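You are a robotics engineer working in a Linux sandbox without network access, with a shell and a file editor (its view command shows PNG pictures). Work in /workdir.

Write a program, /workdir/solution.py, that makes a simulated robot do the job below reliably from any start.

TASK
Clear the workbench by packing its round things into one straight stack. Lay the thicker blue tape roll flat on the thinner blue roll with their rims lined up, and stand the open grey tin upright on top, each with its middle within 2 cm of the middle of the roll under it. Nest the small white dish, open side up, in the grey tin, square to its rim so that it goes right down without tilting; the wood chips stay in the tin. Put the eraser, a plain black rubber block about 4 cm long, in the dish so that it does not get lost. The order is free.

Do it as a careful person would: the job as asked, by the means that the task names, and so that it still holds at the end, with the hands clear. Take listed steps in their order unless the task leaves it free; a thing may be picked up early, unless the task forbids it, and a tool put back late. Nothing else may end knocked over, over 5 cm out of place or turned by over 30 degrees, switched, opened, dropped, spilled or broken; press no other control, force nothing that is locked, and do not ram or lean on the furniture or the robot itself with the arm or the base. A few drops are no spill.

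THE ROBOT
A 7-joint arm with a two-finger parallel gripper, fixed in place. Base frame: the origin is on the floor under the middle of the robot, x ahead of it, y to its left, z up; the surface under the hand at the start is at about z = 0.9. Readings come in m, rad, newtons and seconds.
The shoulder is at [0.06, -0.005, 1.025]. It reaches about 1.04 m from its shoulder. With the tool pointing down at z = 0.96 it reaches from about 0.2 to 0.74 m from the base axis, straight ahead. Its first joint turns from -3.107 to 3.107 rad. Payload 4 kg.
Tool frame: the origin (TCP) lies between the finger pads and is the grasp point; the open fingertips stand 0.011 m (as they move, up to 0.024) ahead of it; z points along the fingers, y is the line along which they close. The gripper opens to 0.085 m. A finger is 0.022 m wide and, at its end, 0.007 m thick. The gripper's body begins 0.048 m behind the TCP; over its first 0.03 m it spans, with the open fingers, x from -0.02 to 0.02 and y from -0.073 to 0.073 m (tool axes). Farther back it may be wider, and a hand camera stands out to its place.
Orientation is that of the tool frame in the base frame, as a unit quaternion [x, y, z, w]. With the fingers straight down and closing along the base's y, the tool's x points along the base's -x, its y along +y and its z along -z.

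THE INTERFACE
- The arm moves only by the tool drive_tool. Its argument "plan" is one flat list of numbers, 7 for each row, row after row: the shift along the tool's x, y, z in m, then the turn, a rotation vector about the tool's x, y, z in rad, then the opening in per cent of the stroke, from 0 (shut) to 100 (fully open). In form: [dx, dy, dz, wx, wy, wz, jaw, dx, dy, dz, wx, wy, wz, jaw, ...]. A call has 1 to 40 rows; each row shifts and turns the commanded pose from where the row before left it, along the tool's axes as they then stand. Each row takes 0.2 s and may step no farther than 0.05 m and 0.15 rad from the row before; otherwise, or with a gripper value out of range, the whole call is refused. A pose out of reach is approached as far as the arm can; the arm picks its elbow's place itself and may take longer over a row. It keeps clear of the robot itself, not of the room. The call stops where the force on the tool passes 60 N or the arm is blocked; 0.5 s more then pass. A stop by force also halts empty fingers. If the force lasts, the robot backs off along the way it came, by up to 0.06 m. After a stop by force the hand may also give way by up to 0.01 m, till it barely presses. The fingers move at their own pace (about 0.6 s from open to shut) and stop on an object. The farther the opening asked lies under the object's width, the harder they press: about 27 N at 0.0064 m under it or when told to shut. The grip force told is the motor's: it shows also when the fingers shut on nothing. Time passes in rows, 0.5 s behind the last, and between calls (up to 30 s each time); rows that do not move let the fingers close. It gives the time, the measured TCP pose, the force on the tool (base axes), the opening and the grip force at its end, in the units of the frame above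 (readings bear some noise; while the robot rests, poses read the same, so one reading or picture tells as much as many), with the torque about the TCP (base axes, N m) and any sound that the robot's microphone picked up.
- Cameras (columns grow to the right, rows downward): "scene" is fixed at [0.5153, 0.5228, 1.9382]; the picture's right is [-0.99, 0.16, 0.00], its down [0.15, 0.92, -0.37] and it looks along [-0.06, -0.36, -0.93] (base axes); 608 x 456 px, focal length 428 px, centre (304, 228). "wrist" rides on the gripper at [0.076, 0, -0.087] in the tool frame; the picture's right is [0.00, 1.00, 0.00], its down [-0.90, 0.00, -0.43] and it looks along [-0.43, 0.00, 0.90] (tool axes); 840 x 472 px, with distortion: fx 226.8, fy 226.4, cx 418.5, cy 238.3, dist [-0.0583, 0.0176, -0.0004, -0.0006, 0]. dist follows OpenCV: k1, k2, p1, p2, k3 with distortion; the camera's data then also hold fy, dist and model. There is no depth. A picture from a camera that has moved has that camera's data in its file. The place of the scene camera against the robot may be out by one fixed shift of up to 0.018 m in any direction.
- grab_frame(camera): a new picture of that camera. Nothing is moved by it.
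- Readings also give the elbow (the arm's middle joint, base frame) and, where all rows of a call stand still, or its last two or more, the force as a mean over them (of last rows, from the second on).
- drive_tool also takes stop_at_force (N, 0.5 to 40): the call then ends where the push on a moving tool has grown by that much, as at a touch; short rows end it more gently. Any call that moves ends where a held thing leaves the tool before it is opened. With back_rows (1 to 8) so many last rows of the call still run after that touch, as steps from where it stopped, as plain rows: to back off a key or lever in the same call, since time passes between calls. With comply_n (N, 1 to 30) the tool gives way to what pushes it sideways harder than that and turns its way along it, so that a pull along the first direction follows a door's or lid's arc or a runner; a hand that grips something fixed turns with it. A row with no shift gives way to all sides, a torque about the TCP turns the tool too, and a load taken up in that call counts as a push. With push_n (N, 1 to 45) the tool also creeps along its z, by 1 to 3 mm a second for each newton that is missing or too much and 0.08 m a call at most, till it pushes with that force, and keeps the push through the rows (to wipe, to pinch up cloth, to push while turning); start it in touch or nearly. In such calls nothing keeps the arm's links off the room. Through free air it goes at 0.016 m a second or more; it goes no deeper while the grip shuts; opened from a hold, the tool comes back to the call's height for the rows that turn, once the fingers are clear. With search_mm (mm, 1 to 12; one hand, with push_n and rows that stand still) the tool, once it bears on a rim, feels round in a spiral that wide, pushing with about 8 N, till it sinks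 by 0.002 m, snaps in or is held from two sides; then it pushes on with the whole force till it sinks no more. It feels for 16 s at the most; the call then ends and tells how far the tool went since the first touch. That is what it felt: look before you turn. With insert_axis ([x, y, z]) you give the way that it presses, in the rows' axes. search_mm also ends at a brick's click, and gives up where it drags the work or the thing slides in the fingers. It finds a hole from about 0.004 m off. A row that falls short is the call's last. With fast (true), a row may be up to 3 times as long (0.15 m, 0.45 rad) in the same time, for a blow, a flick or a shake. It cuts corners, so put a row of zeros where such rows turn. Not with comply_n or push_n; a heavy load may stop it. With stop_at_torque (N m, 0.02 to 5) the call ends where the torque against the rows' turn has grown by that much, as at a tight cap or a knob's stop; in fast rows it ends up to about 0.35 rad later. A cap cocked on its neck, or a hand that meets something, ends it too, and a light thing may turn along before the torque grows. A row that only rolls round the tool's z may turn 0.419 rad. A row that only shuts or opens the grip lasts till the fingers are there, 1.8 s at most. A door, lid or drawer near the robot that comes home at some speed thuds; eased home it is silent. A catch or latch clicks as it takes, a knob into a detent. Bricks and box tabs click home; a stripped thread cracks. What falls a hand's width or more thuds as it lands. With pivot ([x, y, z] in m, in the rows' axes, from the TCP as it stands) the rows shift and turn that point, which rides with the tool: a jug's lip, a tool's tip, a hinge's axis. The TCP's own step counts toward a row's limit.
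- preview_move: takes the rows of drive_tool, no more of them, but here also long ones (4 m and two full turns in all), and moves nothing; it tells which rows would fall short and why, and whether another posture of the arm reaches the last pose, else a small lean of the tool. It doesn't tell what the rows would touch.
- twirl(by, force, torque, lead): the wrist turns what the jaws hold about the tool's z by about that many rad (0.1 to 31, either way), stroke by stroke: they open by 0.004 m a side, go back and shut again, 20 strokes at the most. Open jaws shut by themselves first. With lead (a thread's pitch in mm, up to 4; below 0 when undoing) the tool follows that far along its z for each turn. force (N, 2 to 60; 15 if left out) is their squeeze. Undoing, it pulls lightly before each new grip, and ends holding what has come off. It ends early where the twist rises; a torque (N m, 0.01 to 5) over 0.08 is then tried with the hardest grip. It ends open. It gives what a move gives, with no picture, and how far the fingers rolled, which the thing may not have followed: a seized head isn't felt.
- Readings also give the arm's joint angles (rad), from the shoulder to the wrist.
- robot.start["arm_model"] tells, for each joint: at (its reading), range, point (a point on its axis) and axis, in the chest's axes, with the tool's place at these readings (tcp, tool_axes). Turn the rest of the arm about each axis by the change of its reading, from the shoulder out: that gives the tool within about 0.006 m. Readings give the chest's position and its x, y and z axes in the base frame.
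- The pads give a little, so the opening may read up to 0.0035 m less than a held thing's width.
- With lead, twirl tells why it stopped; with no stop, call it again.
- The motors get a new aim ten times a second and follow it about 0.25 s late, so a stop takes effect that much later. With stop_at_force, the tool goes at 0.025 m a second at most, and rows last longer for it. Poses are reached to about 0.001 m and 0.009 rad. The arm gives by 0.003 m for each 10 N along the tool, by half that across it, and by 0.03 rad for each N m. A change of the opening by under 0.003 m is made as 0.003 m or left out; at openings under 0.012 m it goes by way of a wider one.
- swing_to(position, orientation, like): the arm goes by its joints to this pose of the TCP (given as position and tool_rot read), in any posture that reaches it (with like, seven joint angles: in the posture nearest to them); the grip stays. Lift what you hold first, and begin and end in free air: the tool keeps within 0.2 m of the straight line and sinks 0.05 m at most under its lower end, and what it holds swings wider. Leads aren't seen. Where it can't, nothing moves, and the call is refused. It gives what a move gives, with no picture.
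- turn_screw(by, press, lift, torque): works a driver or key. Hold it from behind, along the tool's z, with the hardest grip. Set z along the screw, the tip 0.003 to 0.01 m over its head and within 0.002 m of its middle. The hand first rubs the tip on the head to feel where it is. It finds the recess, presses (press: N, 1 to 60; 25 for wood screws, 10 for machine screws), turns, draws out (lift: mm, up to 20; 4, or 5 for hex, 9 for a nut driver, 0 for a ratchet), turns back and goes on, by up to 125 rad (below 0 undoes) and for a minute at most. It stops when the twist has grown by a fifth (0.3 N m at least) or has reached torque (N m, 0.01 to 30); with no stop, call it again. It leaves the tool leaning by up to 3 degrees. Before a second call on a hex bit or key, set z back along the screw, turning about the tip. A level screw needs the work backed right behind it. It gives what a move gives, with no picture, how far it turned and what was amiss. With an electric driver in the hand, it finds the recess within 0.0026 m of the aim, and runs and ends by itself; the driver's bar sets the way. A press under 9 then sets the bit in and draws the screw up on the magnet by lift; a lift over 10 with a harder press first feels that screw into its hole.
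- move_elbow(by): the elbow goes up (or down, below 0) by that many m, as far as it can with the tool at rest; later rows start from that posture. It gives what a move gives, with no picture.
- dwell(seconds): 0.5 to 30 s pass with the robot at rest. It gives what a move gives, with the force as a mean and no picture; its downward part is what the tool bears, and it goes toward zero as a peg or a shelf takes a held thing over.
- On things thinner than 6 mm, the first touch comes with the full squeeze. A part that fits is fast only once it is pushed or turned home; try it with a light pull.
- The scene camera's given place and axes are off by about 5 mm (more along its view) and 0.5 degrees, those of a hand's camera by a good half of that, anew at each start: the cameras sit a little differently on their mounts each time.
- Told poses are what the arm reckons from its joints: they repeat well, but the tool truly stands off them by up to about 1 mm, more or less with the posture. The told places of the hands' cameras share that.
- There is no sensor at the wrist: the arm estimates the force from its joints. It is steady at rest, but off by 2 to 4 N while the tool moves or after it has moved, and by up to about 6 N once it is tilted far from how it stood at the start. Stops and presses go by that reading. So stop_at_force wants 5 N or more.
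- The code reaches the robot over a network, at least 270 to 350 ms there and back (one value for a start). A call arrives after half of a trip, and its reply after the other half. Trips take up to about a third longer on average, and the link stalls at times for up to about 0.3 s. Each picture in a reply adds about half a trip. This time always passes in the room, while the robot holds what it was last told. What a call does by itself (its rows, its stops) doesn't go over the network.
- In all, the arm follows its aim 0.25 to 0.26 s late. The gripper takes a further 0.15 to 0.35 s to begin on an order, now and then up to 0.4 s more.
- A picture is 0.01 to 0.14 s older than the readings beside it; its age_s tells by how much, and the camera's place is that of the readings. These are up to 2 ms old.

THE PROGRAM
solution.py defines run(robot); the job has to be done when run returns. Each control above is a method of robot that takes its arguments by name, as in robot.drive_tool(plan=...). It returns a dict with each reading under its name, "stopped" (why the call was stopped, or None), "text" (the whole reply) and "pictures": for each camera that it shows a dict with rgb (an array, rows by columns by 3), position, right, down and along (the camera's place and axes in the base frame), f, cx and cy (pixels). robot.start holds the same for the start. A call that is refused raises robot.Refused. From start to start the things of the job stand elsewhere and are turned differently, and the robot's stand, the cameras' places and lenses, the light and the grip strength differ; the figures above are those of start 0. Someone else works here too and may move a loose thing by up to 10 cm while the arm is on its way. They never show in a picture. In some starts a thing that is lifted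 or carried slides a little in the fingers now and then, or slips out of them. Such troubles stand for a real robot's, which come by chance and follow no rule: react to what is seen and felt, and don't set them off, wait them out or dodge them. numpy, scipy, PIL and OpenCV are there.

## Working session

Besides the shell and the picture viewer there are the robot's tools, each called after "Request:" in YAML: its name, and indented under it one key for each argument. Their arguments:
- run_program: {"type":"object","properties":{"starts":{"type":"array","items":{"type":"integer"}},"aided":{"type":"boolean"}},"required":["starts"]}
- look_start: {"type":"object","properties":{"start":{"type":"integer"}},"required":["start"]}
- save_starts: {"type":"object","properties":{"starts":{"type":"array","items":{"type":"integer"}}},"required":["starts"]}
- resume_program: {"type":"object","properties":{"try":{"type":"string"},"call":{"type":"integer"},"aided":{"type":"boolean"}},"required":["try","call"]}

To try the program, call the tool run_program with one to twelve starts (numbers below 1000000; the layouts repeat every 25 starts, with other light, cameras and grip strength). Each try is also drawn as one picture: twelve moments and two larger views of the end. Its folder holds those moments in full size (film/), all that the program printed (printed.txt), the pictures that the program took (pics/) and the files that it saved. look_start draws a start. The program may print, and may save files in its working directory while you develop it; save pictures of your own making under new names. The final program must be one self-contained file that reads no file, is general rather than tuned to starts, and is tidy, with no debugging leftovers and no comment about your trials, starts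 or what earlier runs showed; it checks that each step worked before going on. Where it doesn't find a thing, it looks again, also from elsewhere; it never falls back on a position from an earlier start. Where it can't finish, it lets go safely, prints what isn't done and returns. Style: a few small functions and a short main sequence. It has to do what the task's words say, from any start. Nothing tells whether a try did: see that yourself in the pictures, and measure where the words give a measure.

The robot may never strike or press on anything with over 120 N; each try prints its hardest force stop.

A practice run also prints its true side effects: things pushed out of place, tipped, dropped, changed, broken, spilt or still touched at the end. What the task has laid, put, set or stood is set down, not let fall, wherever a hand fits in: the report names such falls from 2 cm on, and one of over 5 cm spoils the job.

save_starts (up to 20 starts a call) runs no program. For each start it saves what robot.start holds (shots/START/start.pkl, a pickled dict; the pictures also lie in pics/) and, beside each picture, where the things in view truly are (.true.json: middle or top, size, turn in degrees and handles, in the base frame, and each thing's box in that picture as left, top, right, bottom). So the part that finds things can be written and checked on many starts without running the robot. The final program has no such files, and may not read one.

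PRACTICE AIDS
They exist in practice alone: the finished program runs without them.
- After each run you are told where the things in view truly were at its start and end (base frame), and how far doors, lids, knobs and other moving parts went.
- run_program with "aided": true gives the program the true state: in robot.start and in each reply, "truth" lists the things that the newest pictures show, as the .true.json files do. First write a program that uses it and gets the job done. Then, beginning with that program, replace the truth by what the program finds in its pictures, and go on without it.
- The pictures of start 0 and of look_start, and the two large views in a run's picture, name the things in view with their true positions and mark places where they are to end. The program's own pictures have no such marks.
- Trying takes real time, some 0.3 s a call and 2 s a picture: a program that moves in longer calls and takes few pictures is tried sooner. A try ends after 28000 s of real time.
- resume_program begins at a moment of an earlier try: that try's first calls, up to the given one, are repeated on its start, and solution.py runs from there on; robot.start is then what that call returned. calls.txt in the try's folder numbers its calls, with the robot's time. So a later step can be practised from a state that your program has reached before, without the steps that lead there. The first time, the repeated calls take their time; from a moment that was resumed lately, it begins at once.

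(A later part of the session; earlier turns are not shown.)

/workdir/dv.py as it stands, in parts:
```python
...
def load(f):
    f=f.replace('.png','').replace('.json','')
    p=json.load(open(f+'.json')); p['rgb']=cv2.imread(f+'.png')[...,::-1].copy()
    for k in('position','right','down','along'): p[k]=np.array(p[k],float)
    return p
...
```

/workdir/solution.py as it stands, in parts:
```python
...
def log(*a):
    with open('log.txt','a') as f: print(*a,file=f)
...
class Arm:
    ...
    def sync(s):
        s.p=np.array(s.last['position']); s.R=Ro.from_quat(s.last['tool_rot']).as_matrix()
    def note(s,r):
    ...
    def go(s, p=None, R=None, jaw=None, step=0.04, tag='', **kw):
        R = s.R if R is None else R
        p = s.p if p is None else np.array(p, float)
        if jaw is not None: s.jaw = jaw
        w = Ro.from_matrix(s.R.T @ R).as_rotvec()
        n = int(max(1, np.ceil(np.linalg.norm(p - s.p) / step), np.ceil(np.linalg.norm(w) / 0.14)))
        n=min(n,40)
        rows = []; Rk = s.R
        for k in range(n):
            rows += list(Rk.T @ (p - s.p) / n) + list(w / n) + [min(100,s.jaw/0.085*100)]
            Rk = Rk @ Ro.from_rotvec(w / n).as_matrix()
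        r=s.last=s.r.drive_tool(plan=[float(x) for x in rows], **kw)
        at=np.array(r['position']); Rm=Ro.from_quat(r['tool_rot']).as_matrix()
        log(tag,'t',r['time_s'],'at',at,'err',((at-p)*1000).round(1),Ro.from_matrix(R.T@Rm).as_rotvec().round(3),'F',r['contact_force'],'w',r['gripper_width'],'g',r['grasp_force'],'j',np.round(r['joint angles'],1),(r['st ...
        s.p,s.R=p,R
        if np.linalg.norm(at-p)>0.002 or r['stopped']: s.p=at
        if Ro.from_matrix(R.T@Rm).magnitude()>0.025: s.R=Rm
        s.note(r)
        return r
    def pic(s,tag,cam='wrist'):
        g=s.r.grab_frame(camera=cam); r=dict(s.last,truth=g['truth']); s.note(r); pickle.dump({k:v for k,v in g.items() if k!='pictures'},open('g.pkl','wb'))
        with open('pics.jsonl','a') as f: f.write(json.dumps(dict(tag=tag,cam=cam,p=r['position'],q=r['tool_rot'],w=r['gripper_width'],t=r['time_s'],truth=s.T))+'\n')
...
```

View /workdir/v/m.png

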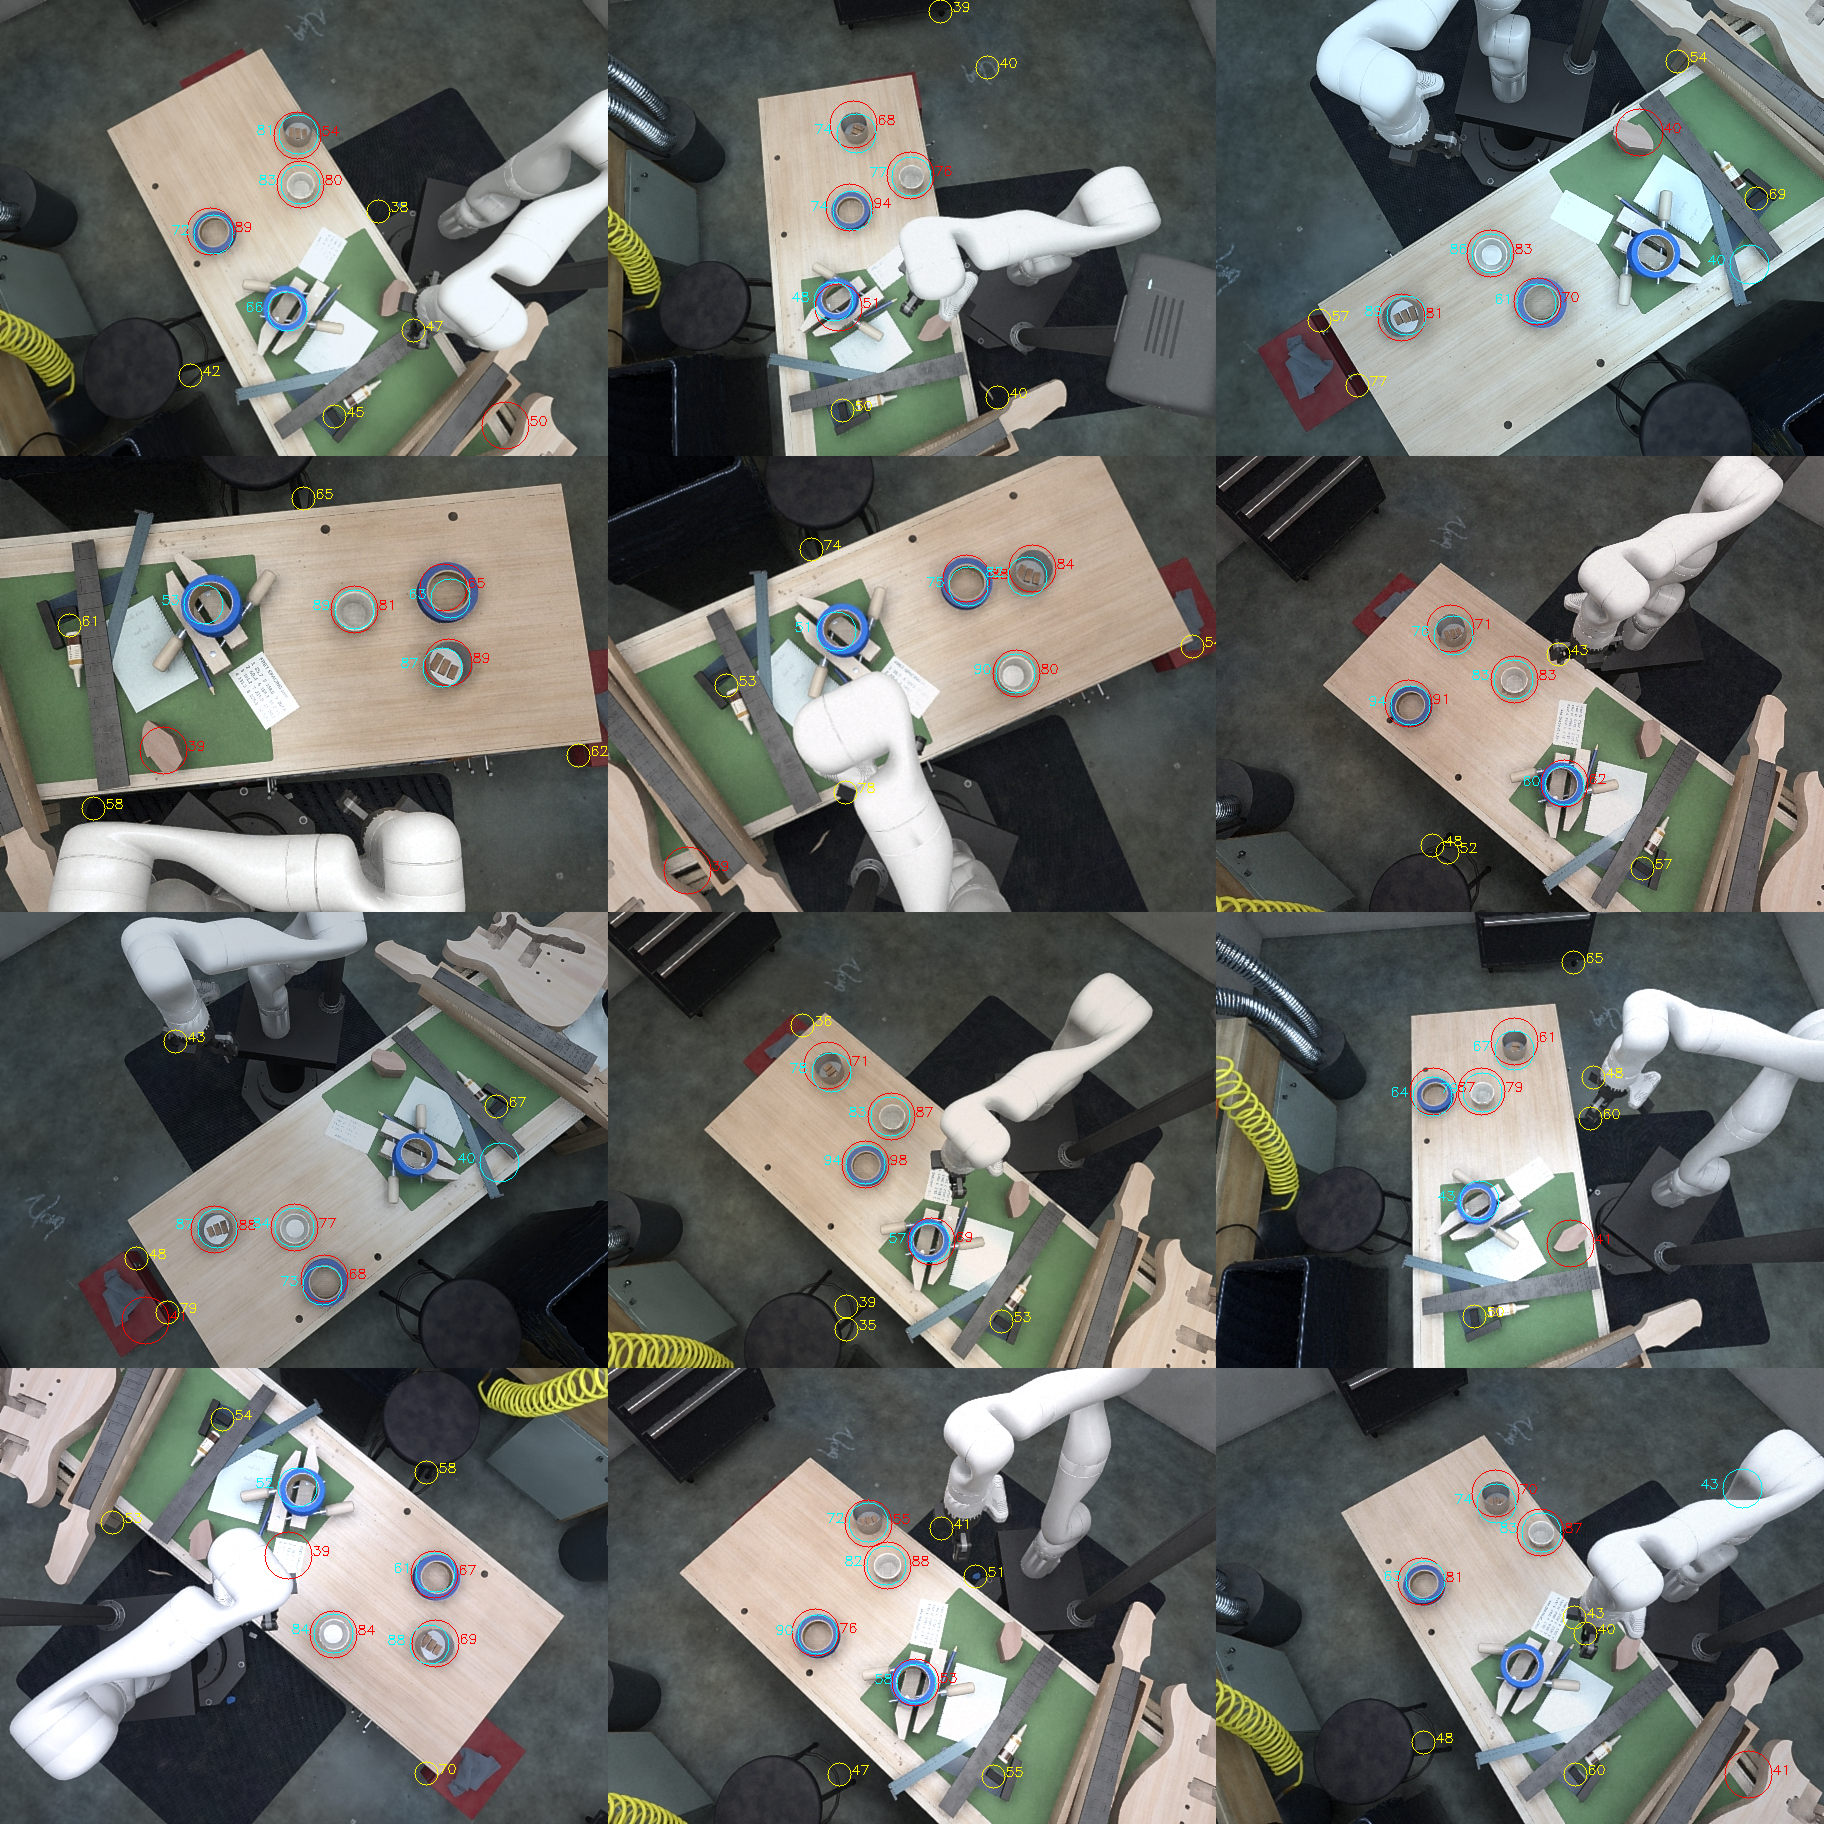

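```bash
cd /workdir && cat > main.py <<'E'
"""Stack the tape rolls and the tin, with the dish in the tin and the eraser in the dish."""
from collections import namedtuple

import cv2
import numpy as np
from scipy.ndimage import maximum_filter
from scipy.optimize import least_squares
from scipy.spatial.transform import Rotation

UP = np.array([0.0, 0.0, 1.0])
SHOULDER = np.array([0.06, -0.005, 1.025])
CAMERA = np.array([0.076, 0.0, -0.087])  # the wrist camera, in tool axes
HAND_LENGTH = 0.31  # wrist to TCP
ARM_LENGTH = 0.715  # shoulder to wrist, with the elbow still a little bent
OPEN = 0.085
TABLE = 0.9
TRAVEL = TABLE + 0.14  # TCP height at which hand and load pass over the bench
TOUCH = 6  # N
MAX_MOVES = 14

# radius: of the circle that shows best from above (on a roll, where tape meets core)
# rests: heights over the table at which the thing's foot is looked for
Thing = namedtuple('Thing', 'name radius height rests')
THIN = Thing('thin roll', 0.0415, 0.025, (0.0,))
THICK = Thing('thick roll', 0.0391, 0.048, (0.0, 0.012, 0.024, 0.036, 0.048, 0.06))
TIN = Thing('tin', 0.039, 0.06, (0.0, THIN.height + THICK.height))
DISH = Thing('dish', 0.0371, 0.037, (0.0,))
ERASER = Thing('eraser', None, 0.012, (0.0, 0.012))
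ERASER_FACE = 0.038, 0.019
ROLLS = THIN, THICK

# approach, width, release: openings before, during and after the hold
# aside, depth: where the pads meet the thing, from the middle of its top
# bite: how far the fingertips reach past that point
# sink: how far the foot goes below the top of what receives it
Grip = namedtuple('Grip', 'approach width release aside depth bite sink')
GRIPS = {
    THICK: Grip(0.045, 0.015, 0.04, 0.0435, 0.009, 0.009, 0.0),
    TIN: Grip(OPEN, 0.079, OPEN, 0.0, 0.012, 0.013, 0.0),
    DISH: Grip(OPEN, 0.073, OPEN, 0.0, 0.001, 0.014, 0.022),
    ERASER: Grip(0.034, 0.019, 0.027, 0.0, 0.006, 0.004, 0.031),
}

Sighting = namedtuple('Sighting', 'top yaw view')
Load = namedtuple('Load', 'thing width top normal')  # top and normal in tool axes


class Setback(Exception):
    """A step went wrong; the bench has to be looked at anew."""


# ---------------------------------------------------------------- geometry

def apart(a, b):
    return np.hypot(*(a - b)[:2])


def at_height(point, z):
    return np.array([point[0], point[1], z])


def bearing(point):
    return np.arctan2(point[1] - SHOULDER[1], point[0] - SHOULDER[0])


def polar(angle, distance, z):
    return at_height(SHOULDER + distance * np.array([np.cos(angle), np.sin(angle), 0.0]), z)


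def turn(rotation_vector):
    return Rotation.from_rotvec(rotation_vector).as_matrix()


def turn_between(first, second):
    """The rotation vector, in the first axes, that leads to the second."""
    return Rotation.from_matrix(first.T @ second).as_rotvec()


def hand_axes(point, tilt=0.0, roll=0.0):
    """Fingers down and leaning away from the robot; unrolled, the camera is on the far side."""
    return Rotation.from_euler('ZYXZ'[:3], [bearing(point), -tilt, np.pi]).as_matrix() @ turn(roll * UP)


def reachable(position, axes):
    return np.linalg.norm(position - HAND_LENGTH * axes[:, 2] - SHOULDER) < ARM_LENGTH


def least_tilt(works, start=0.0):
    for tilt in np.arange(start, 1.1, 0.02):
        if works(tilt):
            return tilt
    raise Setback('out of reach')


def leaned_to_reach(position, axes):
    sideways = hand_axes(position)[:, 1]
    return turn(sideways * least_tilt(lambda t: reachable(position, turn(sideways * t) @ axes))) @ axes


def fingertip(opening):
    """How far the fingertips stand ahead of the TCP."""
    return np.sqrt(0.0571 ** 2 - (opening / 2 - 0.0055) ** 2) - 0.0325


# ---------------------------------------------------------------- pictures

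class View:
    """A picture together with the camera that took it."""

    def __init__(self, picture, shift):
        self.picture = picture
        self.rgb = cv2.GaussianBlur(np.asarray(picture['rgb'], np.float32), (0, 0), 0.6)
        self.axes = np.array([picture[key] for key in ('right', 'down', 'along')]).T
        self.eye = np.array(picture['position']) + self.axes @ shift
        self.white = np.percentile(self.rgb, 90)

    def colours(self, grid):
        """The colours at a grid of points in the base frame; NaN outside the picture."""
        pic, rays = self.picture, (grid - self.eye) @ self.axes
        x, y = np.moveaxis(rays[..., :2] / np.maximum(rays[..., 2:], 0.01), -1, 0)
        k1, k2, p1, p2 = pic.get('dist', [0] * 4)[:4]
        rr = x * x + y * y
        gain = 1 + k1 * rr + k2 * rr * rr
        u = (x * gain + 2 * p1 * x * y + p2 * (rr + 2 * x * x)) * pic['f'] + pic['cx']
        v = (y * gain + 2 * p2 * x * y + p1 * (rr + 2 * y * y)) * pic.get('fy', pic['f']) + pic['cy']
        return cv2.remap(self.rgb, u.astype(np.float32), v.astype(np.float32), cv2.INTER_LINEAR,
                         borderValue=(np.nan,) * 3)

    def onto_plane(self, points, origin, normal=UP):
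        """Slide points along their lines of sight into a plane."""
        rays = points - self.eye
        return self.eye + rays * ((origin - self.eye) @ normal / (rays @ normal))[..., None]


class Plan:
    """A square of a level plane as a view shows it. Offsets within it are complex numbers."""

    def __init__(self, view, centre, half, cell):
        ticks = np.arange(-half, half + cell / 2, cell)
        x, y = np.meshgrid(ticks, ticks)
        self.cell, self.offsets = cell, x + 1j * y
        self.grid = centre + np.dstack([x, y, 0 * x])
        rgb = view.colours(self.grid)
        self.light = np.nan_to_num(rgb.mean(2) / view.white)
        self.blue = np.nan_to_num((rgb[..., 2] - rgb[..., 0]) / (rgb[..., 2] + rgb[..., 0] + 20))
        dy, dx = np.gradient(cv2.GaussianBlur(np.log(rgb + 15), (0, 0), 0.7), axis=(0, 1))
        slope = np.nan_to_num(dx + 1j * dy)
        slope = 3 * slope - 2 * slope.mean(2, keepdims=True)  # hue counts more than shade
        self.edges = (slope ** 2).sum(2) / ((abs(slope) ** 2).sum(2) + 0.0012)

    def mean(self, image, offsets, weights=1):
        """For each cell, the mean of an image at these offsets from it."""
        rows, cols = np.round(np.array([offsets.imag, offsets.real]) / self.cell).astype(int)
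        size, pad = len(image), abs(np.r_[rows, cols]).max()
        image = np.pad(image, pad)
        terms = np.broadcast(rows + pad, cols + pad, np.complex64(weights))
        return sum(w * image[r:r + size, c:c + size] for r, c, w in terms).real / len(offsets)

    def outline(self, offsets, normals):
        """For each cell, how well edges follow this closed outline round it (1 at best)."""
        sides = [self.mean(self.edges, o, n.conj() ** 2)
                 for o, n in zip(np.split(offsets, 4), np.split(normals, 4))]
        return (np.mean(sides, 0) + np.min(sides, 0)) / 2


def ring(count=48):
    return np.exp(2j * np.pi * (np.arange(count) + 0.5) / count)


def round_score(plan, thing):
    """A circle of the thing's size, with blue round it if and only if it is a roll."""
    fringe = (plan.mean(plan.blue, (thing.radius + 0.007) * ring(16))
              - plan.mean(plan.blue, (thing.radius - 0.008) * ring(16)))
    return plan.outline(thing.radius * ring(), ring()) * (fringe > 0.2 if thing in ROLLS else fringe < 0.1)


def eraser_score(plan, yaw):
    """A dark rectangle of the eraser's size on the bench, which is lighter than the floor."""
    normals = np.repeat([1, 1j, -1, -1j], 8)
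    square = normals * (1 + 1j * np.tile(np.linspace(-0.8, 0.8, 8), 4))
    spin = np.exp(1j * yaw)
    offsets = (square.real * ERASER_FACE[0] + 1j * square.imag * ERASER_FACE[1]) / 2 * spin
    dark = plan.mean(plan.light > 0.42, 0.7 * offsets[::2]) < 0.1
    on_bench = np.minimum(plan.mean(np.minimum(plan.light, 0.5), 0.06 * ring(12)) / 0.4, 1)
    return plan.outline(offsets, normals * spin) * dark * on_bench ** 2


def spots(view, thing, centre, half, cell, least):
    """The places in a view that look like the thing's top, best first."""
    found = []
    for rest in thing.rests:
        plan = Plan(view, at_height(centre, TABLE + rest + thing.height), half, cell)
        if thing is ERASER:
            score = np.max([eraser_score(plan, yaw) for yaw in np.radians(range(0, 180, 10))], 0)
        else:
            score = round_score(plan, thing)
        peaks = (score == maximum_filter(score, int(0.03 / cell))) & (score > least)
        found += zip(score[peaks], plan.grid[peaks])
    best = []
    for _, spot in sorted(found, key=lambda item: -item[0]):
        if 0.25 < apart(spot, SHOULDER) < 0.95 and all(apart(spot, other) > 0.04 for other in best):
            best.append(spot)
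    return best


def edge_points(view, thing, top, normal, reach):
    """The strongest edge on each spoke of the thing's circle, within reach of it."""
    spokes = np.c_[ring(120).real, ring(120).imag, np.zeros(120)] @ levelling(normal)
    grid = top + (thing.radius + np.arange(-reach, reach, 0.0002))[:, None] * spokes[:, None]
    slope = np.nan_to_num(np.gradient(view.colours(grid), axis=1))
    if thing in ROLLS:
        strength = slope[..., 2] - slope[..., 0]
    else:
        strength = np.linalg.norm(3 * slope - 2 * slope.mean(2, keepdims=True), axis=2)
    best = strength.argmax(1)
    clear = (best > 0) & (best < grid.shape[1] - 1) & (strength.max(1) > 0.4)
    return grid[np.arange(len(grid)), best][clear]


def levelling(normal):
    """The turn that brings a normal upright."""
    return turn(np.cross(normal, UP) / np.sinc(np.arccos(min(normal[2], 1.0)) / np.pi))


def fit_rim(view, thing, top, normal=UP, may_tilt=False):
    """Fit the thing's circle to a view: its middle, its normal and the share of it that fits."""
    def pose(x):
        return top + x[:3], turn(np.r_[x[3:], 0] * may_tilt / thing.radius) @ normal

    def misfit(x):
        middle, facing = pose(x)
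        return np.linalg.norm(view.onto_plane(points, middle, facing) - middle, axis=1) - thing.radius

    x = np.zeros(5)
    for reach in (0.012 if thing in ROLLS else 0.005, 0.004, 0.002, 0.0012):
        points = edge_points(view, thing, *pose(x), reach)
        x = least_squares(lambda x: np.r_[misfit(x), 0.05 * x], x, loss='cauchy', f_scale=0.0005,
                          x_scale=0.001).x
    return *pose(x), np.sum(abs(misfit(x)) < 0.0007) / 120


def measure(view, thing, spot):
    """Confirm a spot in a close view and place it exactly; None if it is something else."""
    if thing is ERASER:
        plan, yaws = Plan(view, spot, 0.07, 0.001), np.radians(range(0, 180, 3))
        scores = np.array([eraser_score(plan, yaw) * (abs(plan.offsets) < 0.005) for yaw in yaws])
        k, row, col = np.nonzero(scores >= 0.9 * scores.max())
        yaw = np.angle(np.exp(2j * yaws[k]).sum()) / 2
        return Sighting(plan.grid[row, col].mean(0), yaw, view) if scores.max() > 0.55 else None
    top, _, share = fit_rim(view, thing, spot)
    if share < 0.6 or abs(top[2] - spot[2]) > 0.012:
        return None
    sighting = Sighting(top if thing in ROLLS else view.onto_plane(top, spot), 0.0, view)
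    return None if thing is DISH and shows_chips(sighting) else sighting


def inside(sighting):
    """Lightness and blueness of what lies within the rim of the dish or the tin."""
    plan = Plan(sighting.view, sighting.top, 0.03, 0.001)
    disc = abs(plan.offsets) < 0.03
    return plan.light[disc], plan.blue[disc]


def shows_chips(sighting):
    light, blue = inside(sighting)
    return np.mean((blue < np.median(blue) - 0.1) & (light > 0.45 * np.median(light))) > 0.06


def shows_eraser(sighting):
    light, _ = inside(sighting)
    return np.mean(light < 0.45 * np.median(light)) > 0.04


# ---------------------------------------------------------------- the arm

class Arm:
    """Moves the tool in base coordinates and keeps track of what it holds."""

    def __init__(self, robot):
        self.robot, self.opening, self.load = robot, OPEN, None
        self.camera_shift = np.zeros(3)
        self.take_pose(robot.start)

    def take_pose(self, reply):
        self.position = np.array(reply['position'])
        self.axes = Rotation.from_quat(reply['tool_rot']).as_matrix()
        self.width = reply['gripper_width']

    def unfold(self, towards):
        """Swing into the plain elbow-up posture, in which no joint is near its end."""
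        position = polar(bearing(towards), 0.42, TABLE + 0.25)
        self.take_pose(self.robot.swing_to(
            position=position.tolist(),
            orientation=Rotation.from_matrix(hand_axes(position)).as_quat().tolist(),
            like=[bearing(position), 0.3, 0.0, 1.5, 0.0, 1.3, 0.0]))

    def rows(self, position, axes, step):
        """A plan that goes round the robot's axis, so it neither cuts in nor winds the wrist."""
        ends = np.array([[bearing(p), apart(p, SHOULDER), p[2]] for p in (self.position, position)])
        swing, outward, rise = ends[1] - ends[0]
        twist = turn_between(turn(swing * UP) @ self.axes, axes)
        length = np.linalg.norm([swing * ends[:, 1].max(), outward, rise])
        count = int(min(40, 1 + max(length / step, (abs(swing) + np.linalg.norm(twist)) / 0.14)))
        plan, here, facing = [], self.position, self.axes
        for part in np.arange(1, count + 1) / count:
            there = polar(*(ends[0] + part * (ends[1] - ends[0])))
            turned = turn(part * swing * UP) @ self.axes @ turn(part * twist)
            plan += [*facing.T @ (there - here), *turn_between(facing, turned), 100 * (self.opening / OPEN)]
            here, facing = there, turned
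        return [float(value) for value in plan]

    def move(self, position, axes=None, step=0.04, **guard):
        """Go to a pose; with a guard, tell whether a touch ended the move."""
        axes = self.axes if axes is None else axes
        reply = self.robot.drive_tool(plan=self.rows(position, axes, step), **guard)
        self.take_pose(reply)
        if self.load and abs(self.width - self.load.width) > 0.005:
            name, self.load = self.load.thing.name, None
            raise Setback(f'the {name} slipped out of the fingers')
        if guard and reply['stopped']:
            return True
        miss = np.linalg.norm(self.position - position)
        if reply['stopped'] or miss > 0.006:
            raise Setback(reply['stopped'] or 'the arm fell short')
        if miss < 0.003:  # the next rows start from the commanded pose, not the measured one
            self.position, self.axes = position, axes
        return False

    def feel_down(self, z):
        return self.move(at_height(self.position, z), step=0.003, stop_at_force=TOUCH)

    def set_fingers(self, opening):
        self.opening = opening
        self.move(self.position)

    def rise(self, z=TRAVEL):
        """Go straight up; an empty hand leans as far as that needs."""
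        if self.position[2] < z - 0.003:
            above = at_height(self.position, z)
            self.move(above, self.axes if self.load else leaned_to_reach(above, self.axes), step=0.02)

    def travel(self, position, axes):
        """Go to a pose over the top of everything on the bench."""
        self.rise()
        if self.load and not reachable(position, axes):
            raise Setback(f'cannot carry the {self.load.thing.name} that far')
        if position[2] < TRAVEL:
            above = at_height(position, TRAVEL)
            self.move(above, axes if self.load else leaned_to_reach(above, axes))
        self.move(position, axes)

    def facing(self, point):
        """The present axes, swung round the robot towards a point."""
        return turn((bearing(point) - bearing(self.position)) * UP) @ self.axes

    def picture(self, camera='wrist'):
        shift = self.camera_shift if camera == 'wrist' else np.zeros(3)
        return View(self.robot.grab_frame(camera=camera)['pictures'][camera], shift)

    def look_at(self, point, height=0.08, tilt=0.0, roll=0.0):
        """Picture a point from above, along the fingers, so that they hide none of it."""
        def pose(axes):
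            beside = point - axes @ CAMERA
            z = max(TRAVEL, point[2] + height)
            return beside + axes[:, 2] * (z - beside[2]) / axes[2, 2], axes

        if self.load:
            axes = self.facing(point)
        else:
            tilt = least_tilt(lambda t: reachable(*pose(hand_axes(point, t, roll))), tilt)
            axes = hand_axes(point, tilt, roll)
        self.travel(*pose(axes))
        return self.picture()


# ---------------------------------------------------------------- finding things

class Bench:
    """What has been seen where."""

    def __init__(self, arm):
        self.arm, self.seen, self.doubted = arm, {}, set()

    def guesses(self, thing):
        """Where the thing was, then what a higher look, the scene camera and a sweep suggest."""
        if thing in self.seen:
            last = self.seen[thing].top
            yield last
            yield from spots(self.arm.look_at(last, 0.2), thing, last, 0.25, 0.002, 0.45)[:2]
        yield from spots(self.arm.picture('scene'), thing, SHOULDER + [0.4, 0, 0], 0.9, 0.0025, 0.3)[:3]
        for angle in (0.0, 0.7, 1.4, -0.7, -1.4):
            middle = polar(angle, 0.65, TABLE)
            yield from spots(self.arm.look_at(middle, 0.27, 0.3), thing, middle, 0.4, 0.002, 0.45)[:2]

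    def inspect(self, thing, guess):
        for _ in range(3):
            view = self.arm.look_at(guess)
            found = spots(view, thing, guess, 0.15, 0.0015, 0.5)
            if not found:
                return None
            if np.linalg.norm(found[0] - guess) < 0.02:
                return measure(view, thing, found[0])
            guess = found[0]
        return None

    def find(self, thing):
        """Look for a thing now; the hand ends above it."""
        for guess in self.guesses(thing):
            sighting = self.inspect(thing, guess)
            if sighting:
                self.seen[thing] = sighting
                self.doubted.discard(thing)
                return sighting
        raise Setback(f'cannot find the {thing.name}')

    def recall(self, thing):
        return self.seen[thing] if thing in self.seen and thing not in self.doubted else self.find(thing)


def calibrate(arm, bench):
    """Shift the wrist camera so that views of one roll from all sides agree."""
    for _ in range(3):
        guess = bench.find(THICK).top
        views = [arm.look_at(guess, tilt=tilt, roll=roll)
                 for tilt, roll in ((0, -1.4), (0, 0), (0, 1.4), (0.6, 0))]
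        tops = np.concatenate([fit_rim(view, THICK, guess)[0] for view in views])
        system = np.vstack([np.c_[np.eye(3), -view.axes] for view in views])
        solution = np.linalg.lstsq(system, tops, rcond=None)[0]
        if abs(system @ solution - tops).max() < 0.002:
            arm.camera_shift = arm.camera_shift + solution[3:]
            return
    raise Setback('the views of the wrist camera do not agree')


# ---------------------------------------------------------------- handling things

def grip_pose(thing, sighting, tilt):
    grip, roll = GRIPS[thing], 0.0
    if thing is ERASER:
        roll = (bearing(sighting.top) - sighting.yaw + np.pi / 2) % np.pi - np.pi / 2
    axes = hand_axes(sighting.top, tilt, roll)
    offset = [0.0, grip.aside, grip.bite - fingertip(grip.width)]
    return sighting.top - grip.depth * UP + axes @ offset, axes


def pick(arm, thing, sighting, destination):
    """Take a thing, with the hand leaning just enough to bring it level to its destination."""
    def works(tilt):
        if thing is ERASER:  # it need not stay level
            position, axes = grip_pose(thing, sighting, tilt)
            return reachable(position + 0.03 * UP, axes)
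        poses = [grip_pose(thing, end, tilt) for end in (sighting, destination)]
        return all(reachable(at_height(position, TRAVEL + 0.015), axes) for position, axes in poses)

    grip = GRIPS[thing]
    position, axes = grip_pose(thing, sighting, least_tilt(works))
    arm.opening = grip.approach
    arm.travel(position + 0.03 * UP, axes)
    arm.feel_down(position[2] - (0.012 if thing is ERASER else 0.0))
    if arm.position[2] > position[2] + (0.012 if thing is ERASER else 0.004):
        raise Setback(f'a finger came down on the {thing.name}')
    if thing is ERASER:  # its height is felt: the fingertips stand on what it lies on
        position = arm.position + 0.002 * UP
        arm.move(position)
    arm.set_fingers(max(grip.width - 0.013, 0.0))
    if abs(arm.width - grip.width) > 0.005:
        raise Setback(f'the fingers missed the {thing.name}')
    top = [0.0, -grip.aside, fingertip(grip.width) - grip.bite] + axes.T @ UP * grip.depth
    arm.load = Load(thing, arm.width, top, axes.T @ UP)
    if thing is ERASER:
        arm.move(position + 0.025 * UP, step=0.01)
        arm.move(at_height(position, TRAVEL), leaned_to_reach(at_height(position, TRAVEL), axes))
        above = at_height(destination.top, TRAVEL)
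        arm.move(above - 0.08 * hand_axes(above)[:, 0], leaned_to_reach(above, hand_axes(above)))
        arm.load = Load(thing, arm.width, np.array([0, 0, top[2]]), -UP)
    arm.rise()


def check_load(arm, view):
    """See how a round load really sits in the fingers."""
    thing, _, top, normal = arm.load
    if thing is not ERASER:
        top, normal, share = fit_rim(view, thing, arm.position + arm.axes @ top, arm.axes @ normal, True)
        if share > 0.5:
            arm.load = arm.load._replace(top=arm.axes.T @ (top - arm.position), normal=arm.axes.T @ normal)


def let_go(arm):
    release, arm.load = GRIPS[arm.load.thing].release, None
    arm.set_fingers(release)
    arm.move(arm.position + 0.03 * UP, step=0.01)


def lower_onto(arm, point, sink):
    """Lower the load's foot onto a point, and tell whether it came to bear where it should."""
    thing, _, top, normal = arm.load
    axes = arm.facing(point)
    position = point - axes @ (top - thing.height * normal)
    arm.travel(position + 0.012 * UP, axes)
    touched = arm.feel_down(position[2] - sink - 0.012)
    return touched and arm.position[2] < position[2] - sink + 0.009


def seat_dish(arm, tin):
    """Press the dish's rim down flush with the tin's, with one fingertip on either side."""
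    opening, axes = 0.066, arm.facing(tin.top)
    position = tin.top - fingertip(opening) * axes[:, 2]
    arm.opening = opening
    arm.move(position + 0.02 * UP, axes, step=0.005)
    arm.feel_down(position[2] - 0.004)


def transfer(arm, bench, thing, onto):
    destination = bench.recall(onto)
    source = bench.find(thing)
    bench.doubted |= {thing, onto} - {THIN}
    pick(arm, thing, source, destination)
    try:
        destination = bench.find(onto)
        check_load(arm, destination.view)
        if not lower_onto(arm, destination.top, GRIPS[thing].sink):
            raise Setback(f'the {thing.name} did not come to rest on the {onto.name}')
    except Setback:
        if arm.load:
            lower_onto(arm, source.top - thing.height * UP, 0.0)
            let_go(arm)
        raise
    let_go(arm)
    if thing is DISH:
        seat_dish(arm, destination)
    bench.seen[thing] = source._replace(top=destination.top + (thing.height - GRIPS[thing].sink) * UP)
    bench.doubted |= {onto} - set(ROLLS)


def next_move(bench):
    """The first thing that is not yet in its place, and that place; None when all are."""
    thick, thin = bench.recall(THICK).top, bench.recall(THIN).top
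    if apart(thick, thin) > 0.004 or abs(thick[2] - thin[2] - THICK.height) > 0.007:
        return THICK, THIN
    tin = bench.recall(TIN)
    if shows_chips(tin):
        return (DISH, TIN) if shows_eraser(bench.recall(DISH)) else (ERASER, DISH)
    if not shows_eraser(tin):
        return ERASER, TIN
    if apart(tin.top, thick) > 0.008:
        return TIN, THICK
    return None


def run(robot):
    arm = Arm(robot)
    bench = Bench(arm)
    arm.unfold(arm.position)
    calibrate(arm, bench)
    for _ in range(MAX_MOVES):
        try:
            move = next_move(bench)
            if move is None:
                print('Done.')
                break
            transfer(arm, bench, *move)
        except Setback as trouble:
            print('Setback:', trouble)
            arm.rise()
        arm.opening = OPEN
    arm.rise(arm.position[2] + 0.05)
E
sed -i "s/'ZYXZ'\[:3\]/'ZYX'/" main.py
cat > debug.py <<'E'


# ======================= practice logging only =======================
import json as _json, time as _time
np.set_printoptions(precision=4,suppress=True,linewidth=200)
_N={'thick roll':'blue masking tape roll','thin roll':'masking tape','tin':'scrap tin','dish':'white oil dish','eraser':'black eraser'}
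_T={}; _S={'arm':None,'n':0,'t':0}
def _log(*a):
    with open('log.txt','a') as f: print('%5.1f'%_S['t'],*a,file=f)
def _mm(v): return (np.asarray(v)*1000).round(1)
def _top(th): return np.array(_T[th.name]['centre'])+UP*th.height/2 if th.name in _T else np.zeros(3)
def _note(r):
    a=_S['arm']; _S['t']=r.get('time_s',_S['t'])
    for t in r.get('truth',[]):
        for k,n in _N.items():
            if t['name']==n:
                held=a.load.thing.name if a and a.load else None
                if k in _T and k!=held and (held,k) not in (('dish','eraser'),('tin','eraser'),('tin','dish')) and np.linalg.norm(np.subtract(t['centre'],_T[k]['centre']))>0.006:
                    _log('MOVED',k,_T[k]['centre'],t['centre'],'tilt',t['tilt'],'tcp before %.3f after %.3f'%(np.linalg.norm(_T[k]['centre']-a.position),np.linalg.norm(np.subtract(_T[k]['centre'],r.get('position',a.position)))))
                _T[k]=t
class _Robot:
    def __init__(s,r): s.r=r; s.start=r.start; s.Refused=r.Refused; _note(r.start)
    def drive_tool(s,**k):
        r=s.r.drive_tool(**k); _S['n']+=1; _note(r)
        _log('  mv',_S['n'],'G' if 'stop_at_force' in k else ' ',np.array(r['position']),'F',r['contact_force'],'w',r['gripper_width'],'j',np.round(r['joint angles'],1),(r['stopped'] or '')[:90],[(q,r[q]) for q in r if q not in s.start and q[:6] not in('joints','mean f','stoppe')] or '')
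        return r
    def swing_to(s,**k):
        r=s.r.swing_to(**k); _S['n']+=1; _note(r); _log('swing',np.round(r['joint angles'],1),r['stopped']); return r
    def grab_frame(s,**k):
        r=s.r.grab_frame(**k); _S['n']+=1; _note(r); a=_S['arm']
        with open('pics.jsonl','a') as f: f.write(_json.dumps(dict(n=_S['n'],cam=k['camera'],p=a.position.tolist(),R=a.axes.tolist(),w=a.width,shift=a.camera_shift.tolist(),want=_S.get('want'),held=a.load and a.load.thing.name,truth=_T))+'\n')
        return r
def _state(*names):
    return ' | '.join('%s %s t%s'%(k,_T[k]['centre'],_T[k]['tilt']) for k in names if k in _T)
_init=Arm.__init__
def _i(s,r): _init(s,r); _S['arm']=s
Arm.__init__=_i
_find=Bench.find
def _f(s,th):
    _S['want']=th.name; n=_S['n']; r=_find(s,th)
    ex=''
    if th is ERASER and 'eraser' in _T: ex='yaw err %.1f'%((np.degrees(r.yaw)-_T['eraser']['yaw']+90)%180-90)
    if th in(TIN,DISH):
        l,b=inside(r); ex='chips %.2f dark %.2f'%(np.mean((b<np.median(b)-0.1)&(l>0.45*np.median(l))),np.mean(l<0.45*np.median(l)))
    _log('FOUND',th.name,r.top,'err',_mm(r.top-_top(th)),ex,'calls',_S['n']-n); return r
Bench.find=_f
_fit=fit_rim
def fit_rim(view,th,top,normal=UP,may_tilt=False):
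    r=_fit(view,th,top,normal,may_tilt)
    _log('   HELD' if may_tilt else '   fit',th.name,'moved',_mm(r[0]-top),'err',_mm(r[0]-_top(th)),'share %.2f'%r[2],*(['normal',r[1].round(2),'tilt %.0f'%np.degrees(np.arccos(r[1][2])),'true',_T.get(th.name,{}).get('tilt')] if may_tilt else []))
    return r
_cal=calibrate
def calibrate(a,b): _cal(a,b); _log('CALIB',_mm(a.camera_shift))
_pick=pick
def pick(a,th,s,d):
    _log('PICK',th.name); _pick(a,th,s,d); _log('PICKED tool tilt %.0f'%np.degrees(np.arccos(-a.axes[2,2])),'w',a.width,_state(th.name))
_lg=let_go
def let_go(a):
    k=a.load.thing.name; _log('LETGO',_state(k)); _lg(a); _log('LOOSE',_state(k))
_print=print
def print(*a,**k):
    _print(*a,**k)
    if 'file' not in k: _log('SAY',*a)
_run=run
def run(robot):
    t=_time.process_time()
    try: _run(_Robot(robot))
    finally: _log('END cpu %.0f'%(_time.process_time()-t),_state(*_N))
E
cat main.py debug.py > solution.py; python3 -c "import solution" && python3 - <<'E'
from main import *
p=np.array([.5,.4,1.]); 
print(hand_axes(p,0.3).round(2)); print(leaned_to_reach(np.array([.85,0,1.]),hand_axes(np.array([.85,0,1.]))).round(2))
n=np.array([.3,.1,.9]); n/=np.linalg.norm(n); print(levelling(n)@n, levelling(UP))
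E
```

```text
[[ 0.7   0.68  0.22]
 [ 0.65 -0.74  0.2 ]
 [ 0.3   0.   -0.96]]
[[ 0.91  0.01  0.41]
 [ 0.01 -1.    0.  ]
 [ 0.41  0.   -0.91]]
[-1.95586634e-17  1.94760334e-18  1.00000000e+00] [[1. 0. 0.]
 [0. 1. 0.]
 [0. 0. 1.]]
```

Request:
run_program:
  starts: [3,18]
  aided: true

```text
start 3: the program crashed; ended at 65 s after 34 calls; force stops 0; side effects: none; picture: runs/011_start3/film.png
truly, at the start (base frame, m): blue masking tape roll middle [0.445, 0.405, 0.971], turned -45.0 degrees; masking tape middle [0.585, 0.184, 0.912], turned 29.0 degrees; scrap tin middle [0.732, -0.032, 0.93], turned 10.0 degrees; white oil dish middle [0.496, -0.001, 0.918], turned 3.0 degrees; black eraser middle [0.268, 0.627, 0.914], turned -39.0 degrees; mahogany offcut middle [0.193, 0.317, 0.933], turned -90.0 degrees; blue pencil middle [0.346, 0.356, 0.906], turned -117.0 degrees; fret spacing card middle [0.389, 0.246, 0.902], turned -107.0 degrees; inner handscrew handle middle [0.345, 0.425, 0.927], turned to -0.0 degrees (shut 0.0, open 360.0); wooden handscrew clamp middle [0.402, 0.422, 0.925], turned -108.0 degrees; spiral notepad middle [0.301, 0.464, 0.905], turned -111.0 degrees; handscrew jaw middle [0.455, 0.421, 0.925], turned to -0.0 degrees (shut -12.0, open 38.0); loose ebony fretboard middle [0.233, 0.518, 0.912], turned -132.0 degrees; outer handscrew handle middle [0.518, 0.369, 0.926], turned to -0.0 degrees (shut 0.0, open 360.0); green bench mat middle [0.212, 0.519, 0.901], turned -45.0 degrees; small glue bottle middle [0.211, 0.555, 0.911], turned -133.0 degrees
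truly, at the end (base frame, m): blue masking tape roll middle [0.445, 0.405, 0.971], turned -45.0 degrees; masking tape middle [0.585, 0.184, 0.912], turned 29.0 degrees; scrap tin middle [0.732, -0.032, 0.93], turned 10.0 degrees; white oil dish middle [0.496, -0.001, 0.918], turned 3.0 degrees; black eraser middle [0.268, 0.627, 0.914], turned -39.0 degrees; fret spacing card middle [0.389, 0.246, 0.902], turned -107.0 degrees; outer handscrew handle middle [0.518, 0.369, 0.926], turned to -0.0 degrees (shut 0.0, open 360.0); blue pencil middle [0.346, 0.356, 0.906], turned -117.0 degrees; wooden handscrew clamp middle [0.402, 0.422, 0.925], turned -108.0 degrees; handscrew jaw middle [0.455, 0.421, 0.925], turned to -0.0 degrees (shut -12.0, open 38.0); mahogany offcut middle [0.193, 0.317, 0.933], turned -90.0 degrees; inner handscrew handle middle [0.345, 0.425, 0.927], turned to -0.0 degrees (shut 0.0, open 360.0); wood chip middle [0.732, -0.032, 0.908], turned 14.0 degrees; wood chip middle [0.735, -0.049, 0.908], turned 10.0 degrees; spiral notepad middle [0.301, 0.464, 0.905], turned -111.0 degrees
truly, parts that move: inner handscrew handle turns from 0 (shut) to 360 (open) degrees: -0 at the start, -0 to -0 on the way, -0 at the end; handscrew jaw turns from -12 (shut) to 38 (open) degrees: -0 at the start, -0 to -0 on the way, -0 at the end; outer handscrew handle turns from 0 (shut) to 360 (open) degrees: -0 at the start, -0 to -0 on the way, -0 at the end
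Traceback (most recent call last):
  File "solution.py", line 633, in run
    try: _run(_Robot(robot))
         ~~~~^^^^^^^^^^^^^^^
  File "solution.py", line 554, in run
    calibrate(arm, bench)
    ~~~~~~~~~^^^^^^^^^^^^
  File "solution.py", line 619, in calibrate
    def calibrate(a,b): _cal(a,b); _log('CALIB',_mm(a.camera_shift))
                        ~~~~^^^^^
  File "solution.py", line 432, in calibrate
    raise Setback('the views of the wrist camera do not agree')
<run_path>.Setback: the views of the wrist camera do not agree

start 18: the program ran to its end; ended at 787 s after 415 calls; force stops 0; side effects: none; picture: runs/011_start18/film.png
truly, at the start (base frame, m): blue masking tape roll middle [0.601, 0.222, 0.971], turned -90.0 degrees; masking tape middle [0.729, -0.201, 0.912], turned -83.0 degrees; scrap tin middle [0.586, -0.229, 0.93], turned 159.0 degrees; white oil dish middle [0.374, -0.031, 0.918], turned 109.0 degrees; black eraser middle [0.633, 0.504, 0.914], turned -84.0 degrees; fret spacing card middle [0.449, 0.148, 0.902], turned -152.0 degrees; wood chip middle [0.586, -0.229, 0.908], turned 163.0 degrees; outer handscrew handle middle [0.627, 0.144, 0.926], turned to -0.0 degrees (shut 0.0, open 360.0); wood chip middle [0.579, -0.246, 0.908], turned 167.0 degrees; blue pencil middle [0.496, 0.257, 0.906], turned -162.0 degrees; wooden handscrew clamp middle [0.583, 0.264, 0.925], turned -153.0 degrees; handscrew jaw middle [0.619, 0.226, 0.925], turned to -0.0 degrees (shut -12.0, open 38.0); mahogany offcut middle [0.36, 0.338, 0.933], turned -135.0 degrees; inner handscrew handle middle [0.545, 0.307, 0.927], turned to -0.0 degrees (shut 0.0, open 360.0); blue bar clamp middle [0.29, -0.06, 0.734], turned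 -90.0 degrees
truly, at the end (base frame, m): blue masking tape roll middle [0.733, -0.199, 0.949], turned -124.0 degrees; masking tape middle [0.729, -0.201, 0.912], turned -83.0 degrees; scrap tin middle [0.586, -0.229, 0.93], turned 159.0 degrees; white oil dish middle [0.374, -0.031, 0.918], turned 109.0 degrees; black eraser middle [0.737, -0.123, 0.92], turned 113.0 degrees
truly, parts that move: outer handscrew handle turns from 0 (shut) to 360 (open) degrees: -0 at the start, -0 to -0 on the way, -0 at the end; handscrew jaw turns from -12 (shut) to 38 (open) degrees: -0 at the start, -0 to -0 on the way, -0 at the end; inner handscrew handle turns from 0 (shut) to 360 (open) degrees: -0 at the start, -0 to -0 on the way, 0 at the end; vice jaw slides from 0 (shut) to 130 (open) mm: 14 at the start, 14 to 14 on the way, 14 at the end; vice tommy bar slides from 0 (shut) to 160 (open) mm: -0 at the start, -0 to -0 on the way, -0 at the end; vice screw turns from 0 (shut) to 360 (open) degrees: 0 at the start, 0 to 0 on the way, 0 at the end; blue bar clamp handle turns from 0 (shut) to 360 (open) degrees: -0 at the start, -0 to -0 on the way, -0 at the end
Setback: cannot carry the eraser that far
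Setback: the eraser slipped out of the fingers
Setback: cannot find the eraser
Setback: cannot find the eraser
Setback: cannot find the eraser
Setback: cannot find the eraser
Setback: cannot find the eraser
Setback: cannot find the eraser
Setback: cannot find the eraser
Setback: cannot find the eraser
Setback: cannot find the eraser
Setback: cannot find the eraser
Setback: cannot find the eraser
```

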